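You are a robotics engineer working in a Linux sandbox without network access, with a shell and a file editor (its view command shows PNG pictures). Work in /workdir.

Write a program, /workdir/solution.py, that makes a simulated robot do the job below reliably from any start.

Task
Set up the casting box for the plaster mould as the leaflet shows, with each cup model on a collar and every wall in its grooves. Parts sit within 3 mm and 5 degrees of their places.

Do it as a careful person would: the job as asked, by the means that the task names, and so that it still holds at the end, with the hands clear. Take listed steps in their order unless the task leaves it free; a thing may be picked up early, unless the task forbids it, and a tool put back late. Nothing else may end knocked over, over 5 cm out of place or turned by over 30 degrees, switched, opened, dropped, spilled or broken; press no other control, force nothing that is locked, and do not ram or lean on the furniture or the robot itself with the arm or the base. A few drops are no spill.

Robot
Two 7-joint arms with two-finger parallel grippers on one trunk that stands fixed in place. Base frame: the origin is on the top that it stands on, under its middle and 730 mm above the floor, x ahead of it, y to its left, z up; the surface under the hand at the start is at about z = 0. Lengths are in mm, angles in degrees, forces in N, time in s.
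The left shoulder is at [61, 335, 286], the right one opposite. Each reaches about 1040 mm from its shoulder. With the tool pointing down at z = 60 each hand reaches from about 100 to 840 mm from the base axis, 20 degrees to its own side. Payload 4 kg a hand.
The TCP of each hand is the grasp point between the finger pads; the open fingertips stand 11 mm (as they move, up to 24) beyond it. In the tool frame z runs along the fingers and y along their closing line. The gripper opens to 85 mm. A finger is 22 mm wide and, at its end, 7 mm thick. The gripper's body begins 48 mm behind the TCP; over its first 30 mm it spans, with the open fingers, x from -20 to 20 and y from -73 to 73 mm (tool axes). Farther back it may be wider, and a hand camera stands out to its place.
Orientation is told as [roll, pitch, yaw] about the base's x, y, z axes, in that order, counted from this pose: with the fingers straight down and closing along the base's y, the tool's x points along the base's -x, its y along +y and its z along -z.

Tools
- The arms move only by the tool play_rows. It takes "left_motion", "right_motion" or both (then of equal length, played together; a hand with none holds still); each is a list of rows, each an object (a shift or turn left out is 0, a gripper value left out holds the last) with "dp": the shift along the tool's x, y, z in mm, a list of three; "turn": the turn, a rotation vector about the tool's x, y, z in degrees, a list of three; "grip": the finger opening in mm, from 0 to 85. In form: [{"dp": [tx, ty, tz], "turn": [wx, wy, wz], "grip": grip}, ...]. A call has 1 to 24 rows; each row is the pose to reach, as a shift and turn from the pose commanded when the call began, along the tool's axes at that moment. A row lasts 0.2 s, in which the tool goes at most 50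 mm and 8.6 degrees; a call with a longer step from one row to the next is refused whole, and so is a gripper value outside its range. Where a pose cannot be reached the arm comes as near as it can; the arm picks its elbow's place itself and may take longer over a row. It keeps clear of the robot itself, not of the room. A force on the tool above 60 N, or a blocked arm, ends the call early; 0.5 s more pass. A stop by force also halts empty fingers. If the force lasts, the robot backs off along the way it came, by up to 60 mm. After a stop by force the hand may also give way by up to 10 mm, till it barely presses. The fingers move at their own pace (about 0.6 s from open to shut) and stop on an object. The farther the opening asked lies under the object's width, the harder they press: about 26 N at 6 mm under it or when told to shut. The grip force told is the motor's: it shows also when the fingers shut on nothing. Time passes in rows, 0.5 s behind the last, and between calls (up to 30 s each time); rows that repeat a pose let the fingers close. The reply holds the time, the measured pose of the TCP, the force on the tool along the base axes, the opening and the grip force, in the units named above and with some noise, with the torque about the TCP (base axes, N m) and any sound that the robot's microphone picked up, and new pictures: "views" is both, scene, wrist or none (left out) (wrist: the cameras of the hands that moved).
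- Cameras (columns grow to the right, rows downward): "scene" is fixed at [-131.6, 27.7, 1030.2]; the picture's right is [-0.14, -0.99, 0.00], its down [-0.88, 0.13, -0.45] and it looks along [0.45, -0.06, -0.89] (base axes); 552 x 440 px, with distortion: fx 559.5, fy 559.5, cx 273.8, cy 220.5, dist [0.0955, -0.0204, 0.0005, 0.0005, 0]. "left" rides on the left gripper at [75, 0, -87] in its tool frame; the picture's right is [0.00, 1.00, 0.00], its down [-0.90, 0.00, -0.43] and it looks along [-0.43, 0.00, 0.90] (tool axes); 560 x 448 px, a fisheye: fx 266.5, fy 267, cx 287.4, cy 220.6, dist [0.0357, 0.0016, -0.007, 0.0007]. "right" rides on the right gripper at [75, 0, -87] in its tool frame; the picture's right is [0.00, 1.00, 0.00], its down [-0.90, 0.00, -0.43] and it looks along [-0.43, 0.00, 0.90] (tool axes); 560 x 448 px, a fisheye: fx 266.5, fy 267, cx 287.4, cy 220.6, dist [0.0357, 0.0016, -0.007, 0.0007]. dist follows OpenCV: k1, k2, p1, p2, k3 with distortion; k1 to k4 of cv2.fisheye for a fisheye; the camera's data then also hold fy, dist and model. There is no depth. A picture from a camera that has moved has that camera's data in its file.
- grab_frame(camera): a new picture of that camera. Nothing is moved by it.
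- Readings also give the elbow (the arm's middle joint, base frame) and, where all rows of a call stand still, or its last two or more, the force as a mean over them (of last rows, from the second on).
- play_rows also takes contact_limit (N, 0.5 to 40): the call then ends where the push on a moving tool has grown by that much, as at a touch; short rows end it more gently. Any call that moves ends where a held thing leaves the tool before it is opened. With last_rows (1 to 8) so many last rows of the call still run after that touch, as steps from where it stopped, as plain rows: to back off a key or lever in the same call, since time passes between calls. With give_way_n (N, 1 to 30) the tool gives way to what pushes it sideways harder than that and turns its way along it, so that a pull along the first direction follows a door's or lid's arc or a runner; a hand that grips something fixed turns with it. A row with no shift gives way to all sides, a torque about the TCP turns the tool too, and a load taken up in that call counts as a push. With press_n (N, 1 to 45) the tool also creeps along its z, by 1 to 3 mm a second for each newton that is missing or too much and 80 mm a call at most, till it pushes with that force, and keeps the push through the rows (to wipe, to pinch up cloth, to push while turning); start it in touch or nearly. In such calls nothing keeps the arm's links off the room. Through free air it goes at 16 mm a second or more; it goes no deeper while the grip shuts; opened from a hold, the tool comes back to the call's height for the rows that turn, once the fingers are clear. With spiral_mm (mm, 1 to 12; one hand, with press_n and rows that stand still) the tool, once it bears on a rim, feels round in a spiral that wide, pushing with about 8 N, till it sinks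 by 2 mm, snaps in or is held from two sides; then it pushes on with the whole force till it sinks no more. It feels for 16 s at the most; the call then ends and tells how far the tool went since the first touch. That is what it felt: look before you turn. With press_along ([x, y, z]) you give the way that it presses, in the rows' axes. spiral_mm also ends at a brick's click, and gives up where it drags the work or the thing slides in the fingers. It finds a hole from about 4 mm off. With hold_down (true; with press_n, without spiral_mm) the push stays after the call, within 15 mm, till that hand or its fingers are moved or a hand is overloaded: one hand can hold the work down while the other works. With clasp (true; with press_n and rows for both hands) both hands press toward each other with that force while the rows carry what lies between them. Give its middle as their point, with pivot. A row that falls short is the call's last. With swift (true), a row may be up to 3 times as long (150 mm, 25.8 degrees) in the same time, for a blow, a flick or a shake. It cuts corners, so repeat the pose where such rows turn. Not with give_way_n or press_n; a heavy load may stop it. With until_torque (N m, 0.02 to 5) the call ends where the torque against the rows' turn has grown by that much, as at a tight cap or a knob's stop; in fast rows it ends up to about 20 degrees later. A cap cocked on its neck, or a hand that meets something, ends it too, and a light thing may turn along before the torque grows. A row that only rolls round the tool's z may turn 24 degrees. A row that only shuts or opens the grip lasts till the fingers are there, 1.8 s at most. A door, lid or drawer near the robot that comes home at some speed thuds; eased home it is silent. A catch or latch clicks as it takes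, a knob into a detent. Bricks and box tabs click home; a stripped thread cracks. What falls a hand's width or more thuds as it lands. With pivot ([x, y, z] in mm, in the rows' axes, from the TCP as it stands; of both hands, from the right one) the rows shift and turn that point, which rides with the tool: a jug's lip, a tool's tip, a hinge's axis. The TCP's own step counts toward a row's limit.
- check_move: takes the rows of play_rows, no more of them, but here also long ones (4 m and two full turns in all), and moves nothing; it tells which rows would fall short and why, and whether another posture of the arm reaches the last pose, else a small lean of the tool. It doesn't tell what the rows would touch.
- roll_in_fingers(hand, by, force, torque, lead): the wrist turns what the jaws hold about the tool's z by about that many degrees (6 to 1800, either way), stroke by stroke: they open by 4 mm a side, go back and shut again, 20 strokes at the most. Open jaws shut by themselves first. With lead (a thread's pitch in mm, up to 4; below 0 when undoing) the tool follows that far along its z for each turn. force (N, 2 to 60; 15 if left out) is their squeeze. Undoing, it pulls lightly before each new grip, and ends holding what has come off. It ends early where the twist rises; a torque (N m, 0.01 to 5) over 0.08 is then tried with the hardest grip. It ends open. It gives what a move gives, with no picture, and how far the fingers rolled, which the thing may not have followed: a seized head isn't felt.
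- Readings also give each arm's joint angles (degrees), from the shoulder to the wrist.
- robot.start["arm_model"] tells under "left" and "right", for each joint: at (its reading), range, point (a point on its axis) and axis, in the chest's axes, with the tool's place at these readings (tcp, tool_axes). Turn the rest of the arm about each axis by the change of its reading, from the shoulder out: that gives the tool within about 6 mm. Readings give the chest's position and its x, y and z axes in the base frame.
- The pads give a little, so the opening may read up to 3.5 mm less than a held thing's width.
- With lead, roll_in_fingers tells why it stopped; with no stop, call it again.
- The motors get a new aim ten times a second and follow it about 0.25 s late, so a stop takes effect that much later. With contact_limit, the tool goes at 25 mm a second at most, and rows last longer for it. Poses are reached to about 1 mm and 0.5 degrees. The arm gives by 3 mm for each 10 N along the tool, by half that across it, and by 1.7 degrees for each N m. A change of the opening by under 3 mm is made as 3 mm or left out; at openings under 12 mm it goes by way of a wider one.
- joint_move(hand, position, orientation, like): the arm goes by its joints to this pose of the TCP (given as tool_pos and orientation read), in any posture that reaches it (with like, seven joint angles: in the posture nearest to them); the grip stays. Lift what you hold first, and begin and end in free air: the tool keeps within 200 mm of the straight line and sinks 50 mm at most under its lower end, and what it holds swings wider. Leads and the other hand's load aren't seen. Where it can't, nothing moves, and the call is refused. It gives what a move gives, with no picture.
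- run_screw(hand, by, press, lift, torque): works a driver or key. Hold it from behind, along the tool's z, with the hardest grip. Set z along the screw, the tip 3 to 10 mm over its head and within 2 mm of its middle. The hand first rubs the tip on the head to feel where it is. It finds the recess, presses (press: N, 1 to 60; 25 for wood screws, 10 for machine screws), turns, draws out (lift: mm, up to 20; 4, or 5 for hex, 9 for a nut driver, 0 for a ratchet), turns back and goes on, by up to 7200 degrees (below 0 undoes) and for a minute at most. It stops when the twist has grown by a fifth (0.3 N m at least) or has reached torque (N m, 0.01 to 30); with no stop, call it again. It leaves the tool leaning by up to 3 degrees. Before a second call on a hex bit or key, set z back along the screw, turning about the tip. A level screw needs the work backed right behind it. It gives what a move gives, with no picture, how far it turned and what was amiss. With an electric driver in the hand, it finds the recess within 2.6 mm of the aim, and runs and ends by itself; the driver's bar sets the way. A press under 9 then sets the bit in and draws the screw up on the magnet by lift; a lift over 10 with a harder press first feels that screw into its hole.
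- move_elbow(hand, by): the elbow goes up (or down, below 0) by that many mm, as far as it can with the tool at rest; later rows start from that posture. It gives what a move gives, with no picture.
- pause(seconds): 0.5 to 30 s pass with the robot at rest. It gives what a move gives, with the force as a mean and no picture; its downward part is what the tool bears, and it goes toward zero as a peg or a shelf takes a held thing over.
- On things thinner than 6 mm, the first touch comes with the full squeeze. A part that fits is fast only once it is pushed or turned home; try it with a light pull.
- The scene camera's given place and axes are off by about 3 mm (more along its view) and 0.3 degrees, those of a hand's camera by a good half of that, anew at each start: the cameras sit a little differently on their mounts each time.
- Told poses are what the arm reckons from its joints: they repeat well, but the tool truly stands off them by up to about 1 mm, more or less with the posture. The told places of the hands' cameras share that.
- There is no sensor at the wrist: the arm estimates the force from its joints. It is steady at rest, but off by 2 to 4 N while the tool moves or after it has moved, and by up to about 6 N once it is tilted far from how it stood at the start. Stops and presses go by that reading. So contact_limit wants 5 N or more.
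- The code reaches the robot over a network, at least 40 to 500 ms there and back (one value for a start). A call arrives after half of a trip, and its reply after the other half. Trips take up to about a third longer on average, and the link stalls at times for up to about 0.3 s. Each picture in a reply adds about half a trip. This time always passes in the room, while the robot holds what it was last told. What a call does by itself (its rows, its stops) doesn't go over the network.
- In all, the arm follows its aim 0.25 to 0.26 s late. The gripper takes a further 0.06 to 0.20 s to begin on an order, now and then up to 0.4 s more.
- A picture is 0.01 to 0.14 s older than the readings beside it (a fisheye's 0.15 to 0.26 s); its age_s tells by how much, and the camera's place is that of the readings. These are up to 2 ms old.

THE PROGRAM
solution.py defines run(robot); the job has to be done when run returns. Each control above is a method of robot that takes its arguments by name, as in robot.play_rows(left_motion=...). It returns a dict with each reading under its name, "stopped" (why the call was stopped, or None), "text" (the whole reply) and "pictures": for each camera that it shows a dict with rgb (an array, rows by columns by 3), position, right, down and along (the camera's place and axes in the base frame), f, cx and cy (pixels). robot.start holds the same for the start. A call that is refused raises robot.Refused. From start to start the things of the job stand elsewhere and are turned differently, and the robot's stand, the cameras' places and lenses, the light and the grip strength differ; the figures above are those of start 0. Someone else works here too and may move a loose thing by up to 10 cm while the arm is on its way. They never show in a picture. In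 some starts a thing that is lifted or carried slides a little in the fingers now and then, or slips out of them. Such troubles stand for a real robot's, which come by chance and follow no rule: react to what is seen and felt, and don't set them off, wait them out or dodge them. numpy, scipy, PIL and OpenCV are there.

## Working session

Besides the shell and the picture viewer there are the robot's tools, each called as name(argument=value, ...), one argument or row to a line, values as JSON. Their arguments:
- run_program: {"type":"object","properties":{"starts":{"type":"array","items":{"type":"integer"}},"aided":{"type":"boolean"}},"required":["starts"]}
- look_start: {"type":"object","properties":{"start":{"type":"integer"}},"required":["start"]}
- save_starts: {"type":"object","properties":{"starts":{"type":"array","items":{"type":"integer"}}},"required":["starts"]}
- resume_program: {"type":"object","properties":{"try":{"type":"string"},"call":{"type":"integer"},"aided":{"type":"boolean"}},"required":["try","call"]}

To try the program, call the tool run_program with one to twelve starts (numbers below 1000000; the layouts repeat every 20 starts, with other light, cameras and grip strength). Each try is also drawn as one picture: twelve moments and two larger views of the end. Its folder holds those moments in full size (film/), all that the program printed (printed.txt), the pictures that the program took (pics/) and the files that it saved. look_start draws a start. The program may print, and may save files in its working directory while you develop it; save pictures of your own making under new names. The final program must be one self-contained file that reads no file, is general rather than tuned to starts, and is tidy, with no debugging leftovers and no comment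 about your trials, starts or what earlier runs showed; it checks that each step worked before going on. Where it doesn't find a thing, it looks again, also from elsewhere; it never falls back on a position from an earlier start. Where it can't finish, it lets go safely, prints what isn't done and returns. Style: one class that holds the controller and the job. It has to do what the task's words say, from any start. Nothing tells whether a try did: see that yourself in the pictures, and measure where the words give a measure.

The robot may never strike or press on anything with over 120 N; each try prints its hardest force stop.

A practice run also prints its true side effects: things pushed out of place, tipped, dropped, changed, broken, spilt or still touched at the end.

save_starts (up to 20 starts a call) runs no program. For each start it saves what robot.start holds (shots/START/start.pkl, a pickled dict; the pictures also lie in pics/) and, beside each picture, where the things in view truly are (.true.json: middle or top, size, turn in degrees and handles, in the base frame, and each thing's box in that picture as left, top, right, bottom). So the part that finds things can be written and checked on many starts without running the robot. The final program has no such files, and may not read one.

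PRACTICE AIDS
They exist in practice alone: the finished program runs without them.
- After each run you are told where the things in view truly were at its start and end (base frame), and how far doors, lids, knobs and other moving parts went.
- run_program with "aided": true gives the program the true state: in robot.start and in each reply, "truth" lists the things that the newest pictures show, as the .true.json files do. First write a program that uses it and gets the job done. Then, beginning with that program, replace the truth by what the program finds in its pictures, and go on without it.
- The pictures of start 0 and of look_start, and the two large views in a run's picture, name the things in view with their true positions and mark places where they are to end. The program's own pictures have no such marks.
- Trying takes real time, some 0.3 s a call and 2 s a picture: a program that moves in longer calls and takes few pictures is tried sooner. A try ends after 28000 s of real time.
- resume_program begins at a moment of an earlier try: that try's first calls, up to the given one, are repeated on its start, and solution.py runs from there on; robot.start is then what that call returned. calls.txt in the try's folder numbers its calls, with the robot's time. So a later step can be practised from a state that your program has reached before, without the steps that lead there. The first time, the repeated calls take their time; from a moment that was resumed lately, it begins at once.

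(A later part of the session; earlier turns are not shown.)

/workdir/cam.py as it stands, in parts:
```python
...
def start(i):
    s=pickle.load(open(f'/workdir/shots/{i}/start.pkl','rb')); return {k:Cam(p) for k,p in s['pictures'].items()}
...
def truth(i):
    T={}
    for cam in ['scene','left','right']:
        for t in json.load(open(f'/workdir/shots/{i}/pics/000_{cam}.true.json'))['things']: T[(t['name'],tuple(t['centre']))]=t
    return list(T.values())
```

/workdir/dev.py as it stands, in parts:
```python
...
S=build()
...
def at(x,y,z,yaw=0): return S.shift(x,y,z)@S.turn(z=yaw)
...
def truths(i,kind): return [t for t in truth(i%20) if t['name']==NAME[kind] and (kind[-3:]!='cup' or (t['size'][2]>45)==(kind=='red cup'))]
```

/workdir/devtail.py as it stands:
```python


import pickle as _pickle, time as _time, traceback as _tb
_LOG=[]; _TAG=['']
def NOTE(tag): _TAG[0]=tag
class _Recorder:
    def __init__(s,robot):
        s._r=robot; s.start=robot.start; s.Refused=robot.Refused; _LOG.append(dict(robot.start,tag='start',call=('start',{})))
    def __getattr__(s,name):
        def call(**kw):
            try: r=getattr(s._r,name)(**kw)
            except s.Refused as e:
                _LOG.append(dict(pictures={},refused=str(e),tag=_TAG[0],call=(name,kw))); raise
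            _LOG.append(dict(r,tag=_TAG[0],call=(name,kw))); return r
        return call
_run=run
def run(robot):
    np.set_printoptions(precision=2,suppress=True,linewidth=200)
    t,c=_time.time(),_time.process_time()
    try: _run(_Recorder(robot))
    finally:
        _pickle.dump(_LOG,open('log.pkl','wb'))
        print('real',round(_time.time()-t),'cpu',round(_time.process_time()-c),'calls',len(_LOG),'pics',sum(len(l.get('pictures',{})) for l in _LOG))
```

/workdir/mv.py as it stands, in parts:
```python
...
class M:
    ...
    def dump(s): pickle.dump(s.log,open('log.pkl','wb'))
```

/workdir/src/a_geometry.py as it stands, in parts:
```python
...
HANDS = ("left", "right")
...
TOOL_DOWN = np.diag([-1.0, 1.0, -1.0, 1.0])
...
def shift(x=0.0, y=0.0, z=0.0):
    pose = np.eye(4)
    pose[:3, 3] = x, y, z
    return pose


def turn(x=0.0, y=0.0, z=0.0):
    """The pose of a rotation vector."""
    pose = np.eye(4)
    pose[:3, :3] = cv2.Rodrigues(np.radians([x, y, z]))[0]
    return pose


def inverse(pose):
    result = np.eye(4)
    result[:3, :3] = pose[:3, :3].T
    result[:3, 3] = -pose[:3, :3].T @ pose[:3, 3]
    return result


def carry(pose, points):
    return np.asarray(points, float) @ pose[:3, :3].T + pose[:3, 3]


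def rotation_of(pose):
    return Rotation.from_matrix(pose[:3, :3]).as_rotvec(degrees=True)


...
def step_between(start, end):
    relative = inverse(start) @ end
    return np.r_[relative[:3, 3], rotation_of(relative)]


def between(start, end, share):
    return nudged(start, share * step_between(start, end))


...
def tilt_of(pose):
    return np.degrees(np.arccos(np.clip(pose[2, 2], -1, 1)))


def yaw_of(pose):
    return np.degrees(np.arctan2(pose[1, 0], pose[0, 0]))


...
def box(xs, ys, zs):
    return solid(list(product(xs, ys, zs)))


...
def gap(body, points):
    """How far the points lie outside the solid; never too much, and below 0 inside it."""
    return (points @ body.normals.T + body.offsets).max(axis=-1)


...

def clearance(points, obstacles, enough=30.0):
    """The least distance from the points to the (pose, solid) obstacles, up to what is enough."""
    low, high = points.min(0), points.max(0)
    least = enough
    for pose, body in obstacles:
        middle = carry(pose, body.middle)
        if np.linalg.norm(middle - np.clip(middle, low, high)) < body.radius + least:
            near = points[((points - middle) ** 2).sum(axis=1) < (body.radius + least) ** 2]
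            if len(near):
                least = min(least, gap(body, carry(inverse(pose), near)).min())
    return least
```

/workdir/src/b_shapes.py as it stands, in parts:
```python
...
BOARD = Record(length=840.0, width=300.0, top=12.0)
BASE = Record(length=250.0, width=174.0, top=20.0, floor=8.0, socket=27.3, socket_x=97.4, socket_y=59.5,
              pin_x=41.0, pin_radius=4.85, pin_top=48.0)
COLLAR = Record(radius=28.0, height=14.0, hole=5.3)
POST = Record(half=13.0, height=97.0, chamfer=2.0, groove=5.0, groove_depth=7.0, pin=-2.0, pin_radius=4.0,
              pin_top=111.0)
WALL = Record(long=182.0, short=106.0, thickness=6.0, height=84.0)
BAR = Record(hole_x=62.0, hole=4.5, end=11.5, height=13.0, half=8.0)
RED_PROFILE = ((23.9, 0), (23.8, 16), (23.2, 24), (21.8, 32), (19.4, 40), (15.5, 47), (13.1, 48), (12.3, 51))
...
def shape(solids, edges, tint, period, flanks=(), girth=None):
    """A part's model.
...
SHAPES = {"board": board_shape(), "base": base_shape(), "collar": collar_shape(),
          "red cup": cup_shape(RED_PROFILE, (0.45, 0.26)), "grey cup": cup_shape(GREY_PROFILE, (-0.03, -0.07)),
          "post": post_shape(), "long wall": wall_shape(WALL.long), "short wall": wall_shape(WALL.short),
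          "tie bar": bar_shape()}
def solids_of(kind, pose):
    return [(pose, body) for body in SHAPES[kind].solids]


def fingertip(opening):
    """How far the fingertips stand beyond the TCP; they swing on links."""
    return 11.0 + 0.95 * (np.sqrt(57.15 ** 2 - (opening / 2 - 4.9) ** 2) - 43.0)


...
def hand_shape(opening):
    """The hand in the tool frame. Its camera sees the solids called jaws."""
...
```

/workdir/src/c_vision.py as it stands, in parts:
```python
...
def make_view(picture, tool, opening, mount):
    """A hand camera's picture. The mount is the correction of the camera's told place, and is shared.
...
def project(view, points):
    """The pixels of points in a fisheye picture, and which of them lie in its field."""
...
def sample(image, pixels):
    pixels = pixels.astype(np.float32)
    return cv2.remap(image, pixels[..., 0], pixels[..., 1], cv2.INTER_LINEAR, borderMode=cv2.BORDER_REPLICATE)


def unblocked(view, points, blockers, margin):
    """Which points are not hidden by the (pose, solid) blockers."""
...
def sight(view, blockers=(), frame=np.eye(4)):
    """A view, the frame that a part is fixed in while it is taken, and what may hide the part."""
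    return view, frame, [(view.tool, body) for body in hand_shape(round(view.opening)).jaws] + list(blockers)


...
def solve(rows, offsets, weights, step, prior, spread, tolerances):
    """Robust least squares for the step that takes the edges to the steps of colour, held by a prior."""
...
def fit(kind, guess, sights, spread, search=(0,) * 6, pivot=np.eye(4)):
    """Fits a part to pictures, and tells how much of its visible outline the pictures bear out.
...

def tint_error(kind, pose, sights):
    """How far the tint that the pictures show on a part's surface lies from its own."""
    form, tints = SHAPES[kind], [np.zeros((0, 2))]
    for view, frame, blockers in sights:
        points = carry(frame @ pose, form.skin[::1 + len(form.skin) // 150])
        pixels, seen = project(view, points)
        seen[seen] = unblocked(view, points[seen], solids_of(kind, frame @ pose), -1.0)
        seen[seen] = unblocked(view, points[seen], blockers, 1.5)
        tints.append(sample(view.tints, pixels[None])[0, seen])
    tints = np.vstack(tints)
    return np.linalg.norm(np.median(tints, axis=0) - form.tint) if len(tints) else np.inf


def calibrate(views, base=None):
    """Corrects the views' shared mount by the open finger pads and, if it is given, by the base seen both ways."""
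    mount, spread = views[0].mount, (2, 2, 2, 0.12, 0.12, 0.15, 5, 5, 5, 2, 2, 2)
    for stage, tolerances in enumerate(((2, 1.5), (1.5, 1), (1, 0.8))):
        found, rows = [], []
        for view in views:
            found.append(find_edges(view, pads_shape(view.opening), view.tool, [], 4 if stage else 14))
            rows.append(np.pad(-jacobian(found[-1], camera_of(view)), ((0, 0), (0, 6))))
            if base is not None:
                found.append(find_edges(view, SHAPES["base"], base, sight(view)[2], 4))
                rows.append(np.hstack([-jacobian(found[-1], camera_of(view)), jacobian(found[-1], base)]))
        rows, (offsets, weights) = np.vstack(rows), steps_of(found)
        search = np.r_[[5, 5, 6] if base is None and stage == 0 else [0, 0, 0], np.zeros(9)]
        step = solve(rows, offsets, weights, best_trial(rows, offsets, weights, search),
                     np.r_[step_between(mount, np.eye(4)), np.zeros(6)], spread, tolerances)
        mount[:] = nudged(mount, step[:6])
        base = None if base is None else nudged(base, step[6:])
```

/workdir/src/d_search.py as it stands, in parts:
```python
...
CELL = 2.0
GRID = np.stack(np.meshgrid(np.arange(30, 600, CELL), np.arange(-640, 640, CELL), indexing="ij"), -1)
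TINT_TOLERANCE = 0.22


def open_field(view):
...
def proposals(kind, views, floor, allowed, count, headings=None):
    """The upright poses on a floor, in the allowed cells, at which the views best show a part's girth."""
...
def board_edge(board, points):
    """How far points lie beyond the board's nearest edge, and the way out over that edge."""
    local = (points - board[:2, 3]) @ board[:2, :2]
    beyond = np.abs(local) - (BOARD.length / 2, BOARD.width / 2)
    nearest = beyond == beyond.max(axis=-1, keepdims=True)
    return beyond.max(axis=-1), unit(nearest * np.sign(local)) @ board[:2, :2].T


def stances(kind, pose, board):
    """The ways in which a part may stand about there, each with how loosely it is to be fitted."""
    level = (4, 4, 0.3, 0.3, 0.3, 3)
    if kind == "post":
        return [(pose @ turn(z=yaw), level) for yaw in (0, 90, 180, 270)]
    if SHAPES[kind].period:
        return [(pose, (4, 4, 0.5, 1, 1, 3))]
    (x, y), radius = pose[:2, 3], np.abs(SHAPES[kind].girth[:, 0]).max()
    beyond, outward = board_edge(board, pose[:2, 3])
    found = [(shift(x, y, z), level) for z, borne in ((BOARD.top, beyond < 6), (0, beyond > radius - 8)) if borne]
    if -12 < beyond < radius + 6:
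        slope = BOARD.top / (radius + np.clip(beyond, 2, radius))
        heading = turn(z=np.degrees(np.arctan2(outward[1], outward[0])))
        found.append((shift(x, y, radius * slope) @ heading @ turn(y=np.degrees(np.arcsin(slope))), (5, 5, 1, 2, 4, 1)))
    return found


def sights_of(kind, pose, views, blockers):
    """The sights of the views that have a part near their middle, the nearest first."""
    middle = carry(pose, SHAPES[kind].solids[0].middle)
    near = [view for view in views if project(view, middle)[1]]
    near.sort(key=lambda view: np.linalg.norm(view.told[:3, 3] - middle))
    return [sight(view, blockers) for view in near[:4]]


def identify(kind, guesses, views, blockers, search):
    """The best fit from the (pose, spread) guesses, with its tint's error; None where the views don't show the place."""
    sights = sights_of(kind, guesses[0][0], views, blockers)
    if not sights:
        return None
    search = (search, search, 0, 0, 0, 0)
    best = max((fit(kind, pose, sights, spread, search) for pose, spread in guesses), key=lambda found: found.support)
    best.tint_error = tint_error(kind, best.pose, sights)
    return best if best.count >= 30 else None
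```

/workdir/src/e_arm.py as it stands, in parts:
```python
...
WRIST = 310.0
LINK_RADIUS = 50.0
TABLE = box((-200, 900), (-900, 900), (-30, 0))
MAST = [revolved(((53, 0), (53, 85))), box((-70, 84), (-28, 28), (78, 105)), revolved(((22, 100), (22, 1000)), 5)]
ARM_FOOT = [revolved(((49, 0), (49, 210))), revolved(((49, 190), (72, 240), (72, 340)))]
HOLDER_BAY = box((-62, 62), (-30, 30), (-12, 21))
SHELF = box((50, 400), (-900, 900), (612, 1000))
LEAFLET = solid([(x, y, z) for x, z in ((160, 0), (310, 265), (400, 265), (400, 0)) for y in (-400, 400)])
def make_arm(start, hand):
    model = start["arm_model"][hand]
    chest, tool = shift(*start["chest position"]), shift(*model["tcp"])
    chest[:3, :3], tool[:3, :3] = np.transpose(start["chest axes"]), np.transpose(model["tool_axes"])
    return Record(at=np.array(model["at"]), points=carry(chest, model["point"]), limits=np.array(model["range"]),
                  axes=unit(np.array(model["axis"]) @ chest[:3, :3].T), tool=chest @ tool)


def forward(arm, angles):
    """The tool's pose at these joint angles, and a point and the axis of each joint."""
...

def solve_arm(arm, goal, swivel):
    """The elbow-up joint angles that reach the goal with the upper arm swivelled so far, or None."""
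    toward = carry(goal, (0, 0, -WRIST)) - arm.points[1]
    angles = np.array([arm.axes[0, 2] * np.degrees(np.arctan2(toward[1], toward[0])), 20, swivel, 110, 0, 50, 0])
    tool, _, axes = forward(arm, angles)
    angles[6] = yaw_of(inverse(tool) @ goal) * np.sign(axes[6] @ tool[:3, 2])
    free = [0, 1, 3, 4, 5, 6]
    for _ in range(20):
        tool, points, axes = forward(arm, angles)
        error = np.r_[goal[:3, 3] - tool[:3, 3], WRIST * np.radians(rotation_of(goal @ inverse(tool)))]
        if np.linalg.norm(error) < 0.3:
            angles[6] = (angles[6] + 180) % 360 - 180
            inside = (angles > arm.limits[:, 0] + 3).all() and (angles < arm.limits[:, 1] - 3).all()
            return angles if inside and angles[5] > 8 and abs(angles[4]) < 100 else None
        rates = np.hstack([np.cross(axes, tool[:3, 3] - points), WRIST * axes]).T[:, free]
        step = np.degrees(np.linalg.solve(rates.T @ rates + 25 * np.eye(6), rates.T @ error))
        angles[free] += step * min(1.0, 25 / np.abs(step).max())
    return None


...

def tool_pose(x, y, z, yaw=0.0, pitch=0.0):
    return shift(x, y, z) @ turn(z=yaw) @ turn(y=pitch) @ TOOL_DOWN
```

```bash
cd /workdir && python - <<'E'
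s=open('src/a_geometry.py').read()
s=s[:s.index('def clearance(')]+'''def clearances(points, obstacles, enough):
    """The least distance from the points to each of the (pose, solid) obstacles, up to what is enough."""
    low, high = points.min(0), points.max(0)
    least = np.full(len(obstacles), float(enough))
    for index, (pose, body) in enumerate(obstacles):
        middle = carry(pose, body.middle)
        if np.linalg.norm(middle - np.clip(middle, low, high)) < body.radius + enough:
            near = points[((points - middle) ** 2).sum(axis=1) < (body.radius + enough) ** 2]
            least[index] = gap(body, carry(inverse(pose), near)).min(initial=enough)
    return least
'''
open('src/a_geometry.py','w').write(s)

s=open('src/c_vision.py').read()
a=s.index('def tint_error('); b=s.index('def calibrate(')
s=s[:a]+'''def tint_error(kind, pose, sights):
    """How far the tint that the pictures show in the middle of a part lies from its own."""
    form, tints = SHAPES[kind], []
    middle = form.solids[0].middle
    for view, frame, blockers in sights:
        points = carry(frame @ pose, middle + 0.65 * (form.skin[::1 + len(form.skin) // 150] - middle))
        pixels, seen = project(view, points)
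        seen[seen] = unblocked(view, points[seen], blockers, 1.5)
        tints.append(sample(view.tints, pixels[None])[0, seen])
    tints = np.vstack(tints)
    return np.linalg.norm(np.median(tints, axis=0) - form.tint) if len(tints) else 0.0


'''+s[b:]
open('src/c_vision.py','w').write(s)

s=open('src/d_search.py').read()
a=s.index('def stances('); b=s.index('def sights_of(')
s=s[:a]+'''def stances(kind, pose, board):
    """The ways in which a part may stand about there, each with how loosely it is to be fitted."""
    level = (4, 4, 0.3, 0.1, 0.1, 3)
    if kind == "post":
        return [(pose @ turn(z=yaw), level) for yaw in (0, 90, 180, 270)]
    if SHAPES[kind].period:
        return [(pose, {"base": (4, 4, 1, 1, 1, 3), "tie bar": level}.get(kind, (4, 4, 0.3, 1, 0.1, 3)))]
    (x, y), radius = pose[:2, 3], np.abs(SHAPES[kind].girth[:, 0]).max()
    beyond, outward = board_edge(board, pose[:2, 3])
    found = [(shift(x, y, z), level) for z, borne in ((BOARD.top, beyond < 6), (0, beyond > radius - 8)) if borne]
    if -12 < beyond < radius + 6:
        slope = BOARD.top / (radius + np.clip(beyond, 2, radius))
        heading = turn(z=np.degrees(np.arctan2(outward[1], outward[0])))
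        found.append((shift(x, y, radius * slope) @ heading @ turn(y=np.degrees(np.arcsin(slope))), (5, 5, 1, 2, 4, 1)))
    return found


'''+s[b:]
s=s[:s.index('def identify(')]+'''def identify(kind, guesses, views, blockers, search):
    """The best fit from the (pose, spread) guesses; None where the views don't show that place."""
    sights = sights_of(kind, guesses[0][0], views, blockers)
    if not sights:
        return None
    search = (search, search, 0, 0, 0, 0)
    best = max((fit(kind, pose, sights, spread, search) for pose, spread in guesses), key=lambda found: found.support)
    if tint_error(kind, best.pose, sights) > 1.2 * TINT_TOLERANCE:
        best.support = 0.0
    return best if best.count >= 30 else None


def free_cells(blockers):
    """The cells that lie clear of the (pose, solid) blockers."""
    free = np.ones(GRID.shape[:2], np.uint8)
    for pose, body in blockers:
        cells = (carry(pose, body.corners)[:, :2] - GRID[0, 0]) / CELL
        cv2.fillConvexPoly(free, cv2.convexHull(cells[:, ::-1].round().astype(np.int32)), 0)
    return cv2.erode(free, np.ones((3, 3), np.uint8)) > 0


def discover(kind, count, views, board, blockers):
    """The poses of up to so many parts of a kind that the views show beside the blockers."""
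    beyond = board_edge(board, GRID)[0]
    allowed = free_cells(blockers) & (GRID[..., 0] < board[0, 3] + BOARD.width / 2)
    floors = [(BOARD.top + HOLDER.floor * ("wall" in kind), beyond < 15)]
    if not SHAPES[kind].period:
        floors.append((0.0, beyond >= 15))
    fits = [identify(kind, stances(kind, pose, board), views, blockers, 6)
            for floor, cells in floors for pose in proposals(kind, views, floor, allowed & cells, count + 2)]
    poses = []
    for found in sorted(filter(None, fits), key=lambda found: -found.support):
        apart = all(np.linalg.norm(found.pose[:2, 3] - pose[:2, 3]) > 24 for pose in poses)
        if found.support > CONVINCING and apart:
            poses.append(found.pose)
    return poses[:count]
'''
s=s.replace("TINT_TOLERANCE = 0.22\n","TINT_TOLERANCE = 0.22\nCONVINCING = 0.5\n")
open('src/d_search.py','w').write(s)

s=open('src/b_shapes.py').read()
s=s.replace("BAR = Record(","HOLDER = Record(floor=12.0, bay=((-62, 62), (-30, 30), (-12, 21)))\nBAR = Record(")
open('src/b_shapes.py','w').write(s)

s=open('src/e_arm.py').read()
s=s.replace("HOLDER_BAY = box((-62, 62), (-30, 30), (-12, 21))","HOLDER_BAY = box(*HOLDER.bay)\nBOARD_AND_MARGIN = box((-423, 423), (-153, 153), (-12, BOARD.top))")
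s=s.replace("(612, 1000)","(605, 1000)")
a=s.index('def solve_arm('); b=s.index('def tool_pose(')
s=s[:a]+'''def reach(arm, goal, angles, free):
    """The joint angles near the given ones that take the tool to the goal by the free joints, or None."""
    angles = np.array(angles, float)
    for _ in range(20):
        tool, points, axes = forward(arm, angles)
        error = np.r_[goal[:3, 3] - tool[:3, 3], WRIST * np.radians(rotation_of(goal @ inverse(tool)))]
        if np.linalg.norm(error) < 0.3:
            angles[6] = (angles[6] + 180) % 360 - 180
            return angles if ((angles > arm.limits[:, 0] + 3) & (angles < arm.limits[:, 1] - 3)).all() else None
        rates = np.hstack([np.cross(axes, tool[:3, 3] - points), WRIST * axes]).T[:, free]
        step = np.degrees(np.linalg.solve(rates.T @ rates + 25 * np.eye(len(free)), rates.T @ error))
        angles[free] += step * min(1.0, 25 / np.abs(step).max())
    return None


def elbow_up(arm, goal, swivel):
    """The joint angles that reach the goal with the elbow up and swivelled so far, or None."""
    toward = carry(goal, (0, 0, -WRIST)) - arm.points[1]
    angles = np.array([arm.axes[0, 2] * np.degrees(np.arctan2(toward[1], toward[0])), 20, swivel, 110, 0, 50, 0])
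    tool, _, axes = forward(arm, angles)
    angles[6] = yaw_of(inverse(tool) @ goal) * np.sign(axes[6] @ tool[:3, 2])
    angles = reach(arm, goal, angles, [0, 1, 3, 4, 5, 6])
    return angles if angles is not None and angles[5] > 10 and abs(angles[4]) < 100 else None


def link_clearance(arm, angles, obstacles):
    """How far the upper arm, the forearm and the wrist keep from the obstacles."""
    tool, points, _ = forward(arm, angles)
    joints = (points[2], points[3], points[5], carry(tool, (0, 0, -200)))
    centres = np.vstack([np.linspace(a, b, 10) for a, b in zip(joints, joints[1:])])
    return clearances(centres, obstacles, LINK_RADIUS + 30).min() - LINK_RADIUS


def route(arm, start, end, margin, splits=3):
    """The joint angles to pass through so that the margin, a function of them, holds up on the way; or None."""
    needed = min(0.0, margin(start) - 3, margin(end) - 3)
    count = int(np.abs(end - start).max() / 8) + 4
    if all(margin(angles) >= needed for angles in np.linspace(start, end, count)[1:-1]):
        return [end]
    halfway = forward(arm, (start + end) / 2)[0]
    straight = (forward(arm, start)[0] + forward(arm, end)[0])[:3, 3] / 2
    detours = ((0, 0, 0), (0, 0, 20), (40, 0, 10), (-40, 0, 10), (90, 0, 10)) if splits else ()
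    for detour in detours:
        halfway[:3, 3] = straight + detour
        middle = reach(arm, halfway, (start + end) / 2, list(range(7)))
        if middle is not None and margin(middle) > needed + 2:
            legs = route(arm, start, middle, margin, splits - 1), route(arm, middle, end, margin, splits - 1)
            if all(legs):
                return legs[0] + legs[1]
    return None


'''+s[b:]
open('src/e_arm.py','w').write(s)
E
cat > src/f_plan.py <<'E'


# ---------------------------------------------------------------- grips and places

def grasps(width, low, headings, leans, offsets=(0,)):
    """Ways to hold a part, the plainest first: tool poses in its frame, with the fingertips so low on it."""
    found = []
    for lean, offset, heading in product(leans, offsets, headings):
        slant = np.sin(np.radians(lean))
        tips = turn(z=heading) @ shift(offset - 8 * slant, 0, low + 11 * abs(slant)) @ turn(y=lean) @ TOOL_DOWN
        found.append(Record(tool=tips @ shift(z=-fingertip(width)), cost=0.7 * abs(lean) + 0.7 * abs(offset)))
    return Record(width=width, ways=sorted(found, key=lambda way: way.cost))


ALL_ROUND, LEANS = range(0, 360, 15), (0, 15, -15, 25, -25, 35, 45)
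GRASPS = {"collar": grasps(56, 3, ALL_ROUND, LEANS), "red cup": grasps(48, 5, ALL_ROUND, LEANS),
          "grey cup": grasps(48, 5, ALL_ROUND, LEANS), "post": grasps(26, 64, (0, 90, 180, 270), LEANS),
          "long wall": grasps(6, 54, (0, 180), (0, 15, -15)), "short wall": grasps(6, 54, (0, 180), (0, 15, -15)),
          "tie bar": grasps(16, 2.5, (0, 180), LEANS, (0, 15, -15, 30, -30))}


def make_places():
    """The places on the base, step by step as the leaflet has them.

    Entry is the height above its seat at which a part first meets the box; posts are the corners that it spans.
    """
    def place(kind, seat, entry, headings, posts=()):
        return Record(kind=kind, seat=seat, entry=entry, headings=headings, posts=posts, part=None)

    x, y, collars, post_top = BASE.socket_x, BASE.socket_y, BASE.top + COLLAR.height, BASE.floor + POST.height
    corners = [place("post", shift(a * x, b * y, BASE.floor) @ turn(z=yaw), BASE.top - BASE.floor, (0,))
               for a, b, yaw in ((-1, -1, 0), (1, -1, 90), (1, 1, 180), (-1, 1, 270))]
    sides = [(shift(y=-y), corners[:2]), (shift(y=y), corners[2:])]
    ends = [(shift(x=x) @ turn(z=90), corners[1:3]), (shift(x=-x) @ turn(z=90), corners[::3])]
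    return [[place("collar", shift(a * BASE.pin_x, 0, BASE.top), BASE.pin_top - BASE.top, ALL_ROUND) for a in (-1, 1)],
            [place(kind, shift(a * BASE.pin_x, 0, collars), BASE.pin_top - collars, ALL_ROUND)
             for kind, a in (("red cup", -1), ("grey cup", 1))],
            corners,
            *[[place(kind, seat @ shift(z=BASE.top), post_top - BASE.top, (0, 180), posts) for seat, posts in spans]
              for kind, spans in (("long wall", sides), ("short wall", ends))],
            [place("tie bar", shift(x=np.sign(seat[0, 3]) * -POST.pin, z=post_top) @ seat, POST.pin_top - POST.height,
                   (0, 180), posts) for seat, posts in ends]]


def seat_of(place):
    """A place's seat on the base, moved along with the tops of its posts as they were last seen to stand."""
    if not place.posts:
        return place.seat
    top = (0, 0, POST.height)
    due, seen = (np.array([carry(inverse(place.seat) @ pose, top) for pose in poses]) for poses in
                 ([post.seat for post in place.posts], [post.part.seat for post in place.posts]))
    x, y, _ = (seen - due).mean(axis=0)
    return place.seat @ shift(x, y) @ turn(z=np.degrees(np.diff(seen[:, 1] - due[:, 1])[0] / np.diff(due[:, 0])[0]))


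def misfit(place, seat):
    """By how many mm and degrees a part's seat on the base is off its place."""
    form, relative = SHAPES[place.kind], inverse(place.seat) @ seat
    angle = min(np.linalg.norm(rotation_of(relative @ turn(z=heading))) for heading in place.headings)
    middle = form.solids[0].middle
    return np.linalg.norm(carry(relative, middle) - middle), angle if form.period else tilt_of(relative)
E
cat > src/g_job.py <<'E'


# ---------------------------------------------------------------- the job

SAFE_HEIGHT = 152.0
STANDOFF = 60.0
HOVER = 15.0
SIDES = {"left": 1, "right": -1}
LOOKOUTS = {"right": ((300, -170, -90), (300, -380, -90), (300, -380, 90)), "left": ((320, 250, 90), (320, 380, -90))}
SEARCH_ORDER = ("long wall", "short wall", "collar", "red cup", "tie bar", "post", "grey cup")


class CastingBoxJob:
    """Drives the two arms through the leaflet's steps. A RuntimeError stands for a step that has to be done anew."""

    def __init__(self, robot):
        self.robot = robot
        self.state = robot.start
        self.arms = {hand: make_arm(robot.start, hand) for hand in HANDS}
        self.aims = {hand: self.tool(hand) for hand in HANDS}
        self.mounts = {hand: np.eye(4) for hand in HANDS}
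        self.steps = make_places()
        self.places = [place for step in self.steps for place in step]
        self.board = self.base = self.held = None
        self.parts, self.bays, self.parked = [], [], set()

    # ------------------------------------------------------------ readings

    def tool(self, hand):
        pose = shift(*self.state[f"{hand}_tool_pos"])
        pose[:3, :3] = Rotation.from_euler("xyz", self.state[f"{hand}_orientation"], degrees=True).as_matrix()
        return pose @ TOOL_DOWN

    def opening(self, hand):
        return float(np.clip(self.state[f"{hand}_grip_width"], 0, 86))

    def view(self, hand):
        return make_view(self.state["pictures"][hand], self.tool(hand), self.opening(hand), self.mounts[hand])

    def is_holding(self, hand, kind):
        return -3.5 < self.opening(hand) - GRASPS[kind].width < 2.0

    # ------------------------------------------------------------ what stands in the way

    def room(self):
        frame = shift(*self.board[:2, 3])
        return [(frame, SHELF), (frame, LEAFLET)] + [(np.eye(4), body) for body in MAST]

    def fixtures(self):
        return self.room() + [(shift(*arm.points[0, :2]), body) for arm in self.arms.values() for body in ARM_FOOT]

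    def things(self, without=None):
        return [solid for part in self.parts if part is not without for solid in solids_of(part.kind, part.pose)]

    def blockers(self, without=None):
        return self.things(without) + solids_of("base", self.base)

    def body(self, hand):
        """Points on the hand and on what it holds, in the tool frame."""
        points = hand_shape(round(self.opening(hand))).skin
        if self.held and self.held.hand == hand:
            points = np.vstack([points, carry(self.held.grip, SHAPES[self.held.kind].skin)])
        return points

    # ------------------------------------------------------------ moves

    def play(self, hand, poses, grip=None, look=False, **options):
        """Plays rows through the poses, and tells whether all were played. Only a contact limit may end them."""
        rows = [{"dp": step[:3].tolist(), "turn": step[3:].tolist()}
                for step in (step_between(self.aims[hand], pose) for pose in poses + poses[-1:] * look)]
        if grip is not None:
            rows[0]["grip"] = float(np.clip(grip, 0, 85))
        self.state = self.robot.play_rows(**{f"{hand}_motion": rows}, views="wrist" if look else "none", **options)
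        return self.arrived(hand, poses[-1], "contact_limit" in options)

    def arrived(self, hand, goal, may_stop=False):
        stopped = self.state["stopped"]
        short = np.linalg.norm(self.tool(hand)[:3, 3] - goal[:3, 3]) > 6
        self.aims[hand] = self.tool(hand) if stopped or short else goal
        if self.held and self.held.hand == hand and not self.is_holding(hand, self.held.kind):
            raise RuntimeError(f"the {self.held.kind} has slipped out of the fingers")
        if (stopped or short) and not may_stop:
            raise RuntimeError(f"the {hand} hand fell short: {stopped or 'out of reach'}")
        return not (stopped or short)

    def slide(self, hand, goal, pace=30.0, **options):
        """Moves the hand straight to the goal, by about so many mm a row."""
        step = step_between(self.aims[hand], goal)
        count = int(min(22, max(np.linalg.norm(step[:3]) / pace, np.linalg.norm(step[3:]) / 5.0))) + 1
        return self.play(hand, [between(self.aims[hand], goal, (row + 1) / count) for row in range(count)], **options)

    def look(self, hand):
        self.slide(hand, self.aims[hand], look=True)
        return self.view(hand)

    def raised(self, pose, points):
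        """The pose, lifted as far as is needed for the points that ride on it to clear everything on the table."""
        return shift(z=max(0.0, SAFE_HEIGHT - carry(pose, points)[:, 2].min())) @ pose

    def rise(self, hand):
        above = self.raised(self.aims[hand], self.body(hand))
        if above[2, 3] > self.aims[hand][2, 3] + 3:
            self.slide(hand, above)

    def posture(self, hand, goal):
        """Joint angles for the goal that keep the arm off the room, or None."""
        for swivel in (0, 20, -20, 40, -40):
            angles = elbow_up(self.arms[hand], goal, swivel)
            if angles is None and swivel == 0:
                break
            if angles is not None and link_clearance(self.arms[hand], angles, self.room()) > 5:
                return angles
        return None

    def travel(self, hand, goal):
        """Takes the hand by its joints to a pose above everything on the table."""
        self.rise(hand)
        arm, body, room, fixtures = self.arms[hand], self.body(hand)[::3], self.room(), self.fixtures()

        def margin(angles):
            points = carry(forward(arm, angles)[0], body)
            return min(points[:, 2].min() - (SAFE_HEIGHT - 10), clearances(points, fixtures, 15).min() - 12,
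                       link_clearance(arm, angles, room) - 5)

        end = self.posture(hand, goal)
        way = end is not None and route(arm, np.array(self.state[f"{hand}_joint angles"], float), end, margin)
        if not way:
            raise RuntimeError(f"the {hand} hand finds no clear way")
        self.parked.discard(hand)
        for angles in way:
            pose = goal if angles is end else forward(arm, angles)[0]
            orientation = Rotation.from_matrix((pose @ TOOL_DOWN)[:3, :3]).as_euler("xyz", degrees=True)
            self.state = self.robot.joint_move(hand=hand, position=pose[:3, 3].tolist(),
                                               orientation=orientation.tolist(), like=angles.tolist())
            self.arrived(hand, pose)

    def park(self, hand):
        if hand not in self.parked:
            self.travel(hand, tool_pose(290, SIDES[hand] * 520, 190, SIDES[hand] * 100))
            self.parked.add(hand)

    def take_turn(self, hand):
        """Gets the other hand out of this one's way."""
        self.park(HANDS[1 - HANDS.index(hand)])

    def look_from(self, hand, x, y, yaw, height=200):
        self.take_turn(hand)
        poses = [tool_pose(x, y, height, yaw + extra) for extra in (0, 25, -25)]
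        self.travel(hand, next((pose for pose in poses if self.posture(hand, pose) is not None), poses[0]))
        return self.look(hand)

    def look_at_base(self, hand, yaw):
        return self.look_from(hand, max(self.base[0, 3], 230), self.base[1, 3], yaw, 175)

    # ------------------------------------------------------------ keeping track of the parts

    def set_base(self, pose):
        self.base = pose
        for part in self.parts:
            if part.seat is not None:
                part.pose = pose @ part.seat

    def track_base(self, view, blockers=()):
        """Fits the base to one picture, and tells whether it was there."""
        sights = [sight(view, self.things() + list(blockers))]
        found = fit("base", self.base, sights, (3, 3, 1, 0.5, 0.5, 2), (4, 4, 0, 0, 0, 2))
        print("   base", step_between(self.base, found.pose), round(found.support, 2), found.count)
        if found.support > CONVINCING and found.count > 60:
            self.set_base(found.pose)
            return True
        return False

    def missing(self, kind):
        return sum(place.kind == kind for place in self.places) - sum(part.kind == kind for part in self.parts)

    def refit(self, part, views, search=6):
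        """Fits a loose part anew near its last pose; None where the views don't show that place."""
        return identify(part.kind, stances(part.kind, part.pose, self.board), views, self.blockers(part), search)

    def update(self, views):
        """Checks the loose parts against new pictures, and searches these for the parts that are missing."""
        for part in [part for part in self.parts if part.seat is None]:
            found = self.refit(part, views)
            if found and found.support < CONVINCING:
                self.parts = [other for other in self.parts if other is not part]
            elif found:
                part.pose = found.pose
        for kind in filter(self.missing, SEARCH_ORDER):
            for pose in discover(kind, self.missing(kind), views, self.board, self.blockers() + self.bays):
                self.parts.append(Record(kind=kind, pose=pose, seat=None))
                self.bays += [(pose, HOLDER_BAY)] * ("wall" in kind)

    def survey(self):
        """Finds the board and the base, calibrates the cameras, and finds all parts."""
        NOTE("survey")
        views = [self.view(hand) for hand in HANDS]
        for view in views:
            calibrate([view])
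        self.board = proposals("board", views, 0.0, True, 1, np.arange(84, 96.1, 0.75))[0]
        self.base = discover("base", 1, views, self.board, [])[0]
        for hand in HANDS:
            self.slide(hand, shift(x=-70) @ self.aims[hand])
            self.slide(hand, shift(z=215 - self.aims[hand][2, 3]) @ self.aims[hand])
        views = []
        for hand in HANDS:
            spots = LOOKOUTS[hand]
            own = [self.look_at_base(hand, spots[0][2]), *[self.look_from(hand, *spot) for spot in spots],
                   self.look_at_base(hand, spots[-1][2])]
            ends = [own[0], own[-1]]
            found = identify("base", stances("base", self.base, self.board), ends, [], 6)
            self.base = found.pose
            calibrate(ends, self.base)
            views += own
        self.board = fit("board", self.board, [sight(view, self.blockers()) for view in views],
                         (5, 5, 0.1, 0.02, 0.02, 1), (4, 4, 0, 0, 0, 0)).pose
        self.update(views)
        print("missing", {k: self.missing(k) for k in SEARCH_ORDER if self.missing(k)})

    # ------------------------------------------------------------ planning

    def effort(self, hand, pose, opening, without=None, load=np.zeros((0, 3))):
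        """What speaks against taking the hand down to this pose; infinite where it can't be done."""
        skin = hand_shape(round(opening)).skin
        above = self.raised(pose @ shift(z=-STANDOFF), skin)
        lifted = self.raised(pose, np.vstack([skin, load]))
        points = np.vstack([carry(between(pose, end, share), skin) for end, share in
                            ((above, 0), (pose @ shift(z=-STANDOFF), 0.3), (pose @ shift(z=-STANDOFF), 1),
                             (lifted, 0.2), (lifted, 0.5), (lifted, 1))])
        gaps = clearances(points, self.blockers(without) + self.bays + self.fixtures(), 14)
        floor = clearances(points[:len(skin)], [(np.eye(4), TABLE), (self.board, BOARD_AND_MARGIN)], 2)
        if min(gaps.min(), floor.min()) < 1.5:
            return np.inf
        postures = [self.posture(hand, goal) for goal in (pose, above, lifted)]
        if any(angles is None for angles in postures):
            return np.inf
        strain = max(max(0, abs(angles[6]) - 130) * 0.4 + max(0, angles[3] - 132) for angles in postures)
        return 1.5 * (14 - gaps).sum() + strain

    def best_seat(self, hand, kind, grip, places):
        """The least effort, the place and the heading for a part that sits in the tool by this grip."""
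        options = [(self.effort(hand, self.base @ seat_of(place) @ turn(z=heading) @ inverse(grip),
                                GRASPS[kind].width + 10, load=carry(grip, SHAPES[kind].skin)), place, heading)
                   for place in places for heading in place.headings]
        return min(options, key=lambda option: option[0])

    def plan(self, part, places):
        """Chooses the hand, the grasp and the place for a part."""
        width, picks = GRASPS[part.kind].width, []
        for hand, way in ((hand, way) for way in GRASPS[part.kind].ways for hand in HANDS):
            cost = way.cost + 0.25 * max(0.0, -SIDES[hand] * part.pose[1, 3]) + 10 * (hand in self.parked)
            if len(picks) < 3 or cost < picks[2][0]:
                cost += self.effort(hand, part.pose @ way.tool, width + 16,
                                    load=carry(inverse(way.tool), SHAPES[part.kind].skin))
                picks = sorted(picks + [(cost, hand, way)] * (cost < np.inf), key=lambda pick: pick[0])
        plans = []
        for cost, hand, way in picks:
            if not plans or cost < min(plan.cost for plan in plans) and SHAPES[part.kind].period:
                effort, place, heading = self.best_seat(hand, part.kind, inverse(way.tool), places)
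                if effort < np.inf:
                    plans.append(Record(cost=cost + effort, part=part, hand=hand, grasp=way.tool, place=place,
                                        heading=heading))
        return min(plans, key=lambda plan: plan.cost, default=None)

    # ------------------------------------------------------------ one part

    def check_part(self, hand, part, search):
        """Fits the part to the newest picture, and tells by how much it was off."""
        found = self.refit(part, [self.view(hand)], search)
        print("   part", found and (step_between(part.pose, found.pose), round(found.support, 2), found.count))
        if not found or found.support < CONVINCING - 0.1:
            raise RuntimeError(f"the {part.kind} is not where it was")
        if not SHAPES[part.kind].period:
            found.pose = found.pose @ turn(z=yaw_of(inverse(found.pose) @ part.pose))
        step, part.pose = step_between(part.pose, found.pose), found.pose
        return np.linalg.norm(step[:3]), np.linalg.norm(step[3:])

    def pick(self, plan):
        hand, part, width = plan.hand, plan.part, GRASPS[plan.part.kind].width
        NOTE("approach " + part.kind)
        self.take_turn(hand)
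        standoff = plan.grasp @ shift(z=-STANDOFF)
        self.travel(hand, self.raised(part.pose @ standoff, hand_shape(width + 16).skin))
        self.slide(hand, part.pose @ standoff, grip=width + 16, look=True)
        distance, angle = self.check_part(hand, part, 10)
        if distance > 5 or angle > 8:
            raise RuntimeError(f"the {part.kind} has moved")
        self.slide(hand, part.pose @ plan.grasp @ shift(z=15 - STANDOFF), 8)
        if not self.slide(hand, part.pose @ plan.grasp, 5, contact_limit=10, look=True):
            raise RuntimeError(f"the fingers met something at the {part.kind}")
        distance, angle = self.check_part(hand, part, 4)
        if distance > 4 or angle > 8:
            raise RuntimeError(f"the {part.kind} has moved")
        if np.linalg.norm(step_between(self.tool(hand), part.pose @ plan.grasp)[:3]) > 1.5:
            self.slide(hand, part.pose @ plan.grasp, 3)
        grip = inverse(self.tool(hand)) @ part.pose
        NOTE("grip " + part.kind)
        self.slide(hand, self.aims[hand], grip=width - 12)
        print("   grip", step_between(inverse(plan.grasp), grip), self.opening(hand))
        if not self.is_holding(hand, part.kind):
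            raise RuntimeError(f"the fingers missed the {part.kind}")
        self.parts = [other for other in self.parts if other is not part]
        self.held = Record(kind=part.kind, hand=hand, grip=squared(grip, inverse(plan.grasp)), origin=part.pose)
        self.slide(hand, shift(z=25) @ self.aims[hand], 8)

    def track_held(self, view):
        """Fits the held part to the picture: it can shift along the pads and turn between them."""
        held = self.held
        pivot = inverse(held.grip) @ shift(z=fingertip(GRASPS[held.kind].width) - 10)
        found = fit(held.kind, held.grip, [sight(view, frame=view.tool)], (2, 0.3, 0.5, 0.1, 0.3, 0.1),
                    (2, 0, 0, 0, 0, 0), pivot)
        print("   held", step_between(held.grip @ pivot, found.pose @ pivot), round(found.support, 2), found.count)
        held.grip = found.pose

    def insert(self, plan):
        hand, place, held = plan.hand, plan.place, self.held

        def tool_at(height):
            return self.base @ seat_of(place) @ turn(z=plan.heading) @ shift(z=height) @ inverse(held.grip)

        def offset():
            return step_between(self.base @ seat_of(place) @ turn(z=plan.heading), self.tool(hand) @ held.grip)

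        NOTE("carry " + held.kind)
        self.travel(hand, self.raised(tool_at(place.entry + HOVER), self.body(hand)))
        for _ in range(3):
            NOTE("hover " + held.kind)
            self.slide(hand, tool_at(place.entry + HOVER), look=True)
            view = self.view(hand)
            self.track_held(view)
            if not self.track_base(view, solids_of(held.kind, view.tool @ held.grip)):
                raise RuntimeError("the base is not where it was")
            NOTE("lower " + held.kind)
            self.slide(hand, tool_at(place.entry + HOVER - 5), 3)
            self.slide(hand, tool_at(place.entry + 3), 3)
            before = offset()
            heights = [*np.linspace(place.entry + 1.5, place.entry - 4.5, 5),
                       *np.linspace(place.entry - 4.5, -1.0, int(min(18, place.entry / 2.5)) + 1)[1:]]
            free = self.play(hand, [tool_at(height) for height in heights], contact_limit=8)
            print("   lower", before, offset(), free, self.state[f"{hand}_wrist_force"])
            if offset()[2] < 2.5:
                return
            self.slide(hand, shift(z=place.entry + HOVER - offset()[2]) @ self.aims[hand], 8)
        raise RuntimeError(f"the {held.kind} doesn't go home")

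    def release(self, plan):
        hand, held = plan.hand, self.held
        NOTE("release " + held.kind)
        pose, self.held = self.tool(hand) @ held.grip, None
        self.slide(hand, self.aims[hand], grip=GRASPS[held.kind].width + 10)
        plan.place.part = Record(kind=held.kind, pose=pose, seat=inverse(self.base) @ pose)
        self.parts.append(plan.place.part)
        self.slide(hand, self.aims[hand] @ shift(z=-STANDOFF), 15)
        self.slide(hand, self.aims[hand], grip=85, look=True)
        self.inspect(self.view(hand), [plan.place])

    def inspect(self, view, places):
        self.track_base(view)
        for place in places:
            part = place.part
            found = fit(part.kind, part.seat, [sight(view, self.blockers(part), self.base)], (2, 2, 1, 0.5, 0.5, 2),
                        (2, 2, 0, 0, 0, 0))
            print("   seat", part.kind, step_between(place.seat, found.pose), round(found.support, 2), found.count)
            if found.support > CONVINCING:
                part.seat, part.pose = found.pose, self.base @ found.pose

    def run(self):
        self.survey()
        for step in self.steps:
            while any(place.part is None for place in step):
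                places = [place for place in step if place.part is None]
                if places[0].kind == "post":
                    places = [min(places, key=lambda place: board_edge(self.board, carry(self.base, place.seat[:3, 3])[:2])[0])]
                plans = [self.plan(part, [place for place in places if place.kind == part.kind]) for part in self.parts
                         if part.seat is None and any(place.kind == part.kind for place in places)]
                plan = min(filter(None, plans), key=lambda plan: plan.cost)
                print(plan.part.kind, plan.hand, plan.part.pose[:3, 3], "lean", round(180 - tilt_of(plan.grasp)), "cost", round(plan.cost), self.state["time"])
                self.pick(plan)
                self.insert(plan)
                self.release(plan)
            if step[0].kind in ("post", "long wall", "short wall", "tie bar"):
                NOTE("inspect")
                self.inspect(self.look_at_base(plan.hand, yaw_of(self.aims[plan.hand] @ TOOL_DOWN)),
                             [place for place in self.places if place.part and (place.kind == "post" or step[0].kind == "tie bar")])
        for hand in HANDS:
            self.park(hand)


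def run(robot):
    CastingBoxJob(robot).run()
E
cat >> src/f_plan.py <<'E'


def squared(grip, planned):
    """A part's pose in the tool frame once the pads have shut on it: they centre it and turn it to their faces."""
    x, _, z, _, pitch, _ = step_between(np.eye(4), grip @ inverse(planned))
    return shift(x, 0, z) @ turn(y=pitch) @ planned
E
python - <<'E'
s=open('/workdir/devtail.py').read()
s=s.replace("    try: _run(_Recorder(robot))\n","""    global print
    out=open('log.txt','w'); _print=print
    def print(*a): _print(f'[{len(_LOG)-1}]',*a,file=out,flush=True)
    try: _run(_Recorder(robot))
    except Exception as e: _tb.print_exc(file=out); _print('FAILED',len(_LOG)-1,_TAG[0],repr(e)[:200])
""").replace("        print('real'","        _print('real'").replace("_print=print","import builtins; _print=builtins.print")
s=s.replace("        _pickle.dump(_LOG","        out.close(); _pickle.dump(_LOG")
open('/workdir/devtail.py','w').write(s)
E
cat > sim.py <<'E'
# dry run of the planner with a perfect robot and true poses
from dev import *
import time,types
S.NOTE=lambda t:None
def world(i):
    s=pickle.load(open(f'shots/{i}/start.pkl','rb')); J=S.CastingBoxJob(types.SimpleNamespace(start=s)); T=truth(i)
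    lw=truths(i,'long wall'); J.board=at(max(t['centre'][0] for t in lw)-75,lw[0]['centre'][1]-290,0,90)
    b=truths(i,'base')[0]; J.base=at(*b['centre'][:2],11.5,b['yaw'])
    for k in S.SEARCH_ORDER:
        for t in truths(i,k):
            P=at(*t['centre'][:2],t['foot_top_z'][0],t['yaw'])
            if t['tilt']>3:
                r=28 if k=='collar' else 24; P=at(*t['centre'][:2],r*np.sin(np.radians(t['tilt'])),180)@S.turn(y=t['tilt']); P[0,3]+=t['size'][2]/2*np.sin(np.radians(t['tilt']))
            J.parts.append(S.Record(kind=k,pose=P,seat=None))
            if 'wall' in k: J.bays.append((P,S.HOLDER_BAY))
    return J
if __name__=='__main__':
  for i in map(int,sys.argv[1:]):
    J=world(i); t0=time.time(); out=[]
    for step in J.steps:
        while any(p.part is None for p in step):
            places=[p for p in step if p.part is None]
            if places[0].kind=='post': places=[min(places,key=lambda p:S.board_edge(J.board,S.carry(J.base,p.seat[:3,3])[:2])[0])]
            plans=[J.plan(part,[p for p in places if p.kind==part.kind]) for part in J.parts if part.seat is None and any(p.kind==part.kind for p in places)]
            pl=min(filter(None,plans),key=lambda p:p.cost,default=None)
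            if pl is None: out.append('NONE '+places[0].kind); break
            out.append('%s%s%d/%d'%(pl.part.kind[:2],pl.hand[0].upper(),180.5-S.tilt_of(pl.grasp),pl.cost))
            pl.part.seat=pl.place.seat; pl.part.pose=J.base@pl.place.seat; pl.place.part=pl.part
        else: continue
        break
    print(i,*out,round(time.time()-t0))
E
(python sim.py 0 1 2 3 4 5 6 7 8 9 > /tmp/a.txt 2>&1 & python sim.py 10 11 12 13 14 15 16 17 18 19 > /tmp/b.txt 2>&1; wait; cat /tmp/a.txt /tmp/b.txt)
```

```text
Traceback (most recent call last):
  File "/workdir/sim.py", line 24, in <module>
    plans=[J.plan(part,[p for p in places if p.kind==part.kind]) for part in J.parts if part.seat is None and any(p.kind==part.kind for p in places)]
           ~~~~~~^^^^^^^^^^^^^^^^^^^^^^^^^^^^^^^^^^^^^^^^^^^^^^^
  File "sol", line 1065, in plan
TypeError: can't multiply sequence by non-int of type 'numpy.bool'
Traceback (most recent call last):
  File "/workdir/sim.py", line 24, in <module>
    plans=[J.plan(part,[p for p in places if p.kind==part.kind]) for part in J.parts if part.seat is None and any(p.kind==part.kind for p in places)]
           ~~~~~~^^^^^^^^^^^^^^^^^^^^^^^^^^^^^^^^^^^^^^^^^^^^^^^
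  File "sol", line 1065, in plan
TypeError: can't multiply sequence by non-int of type 'numpy.bool'
```

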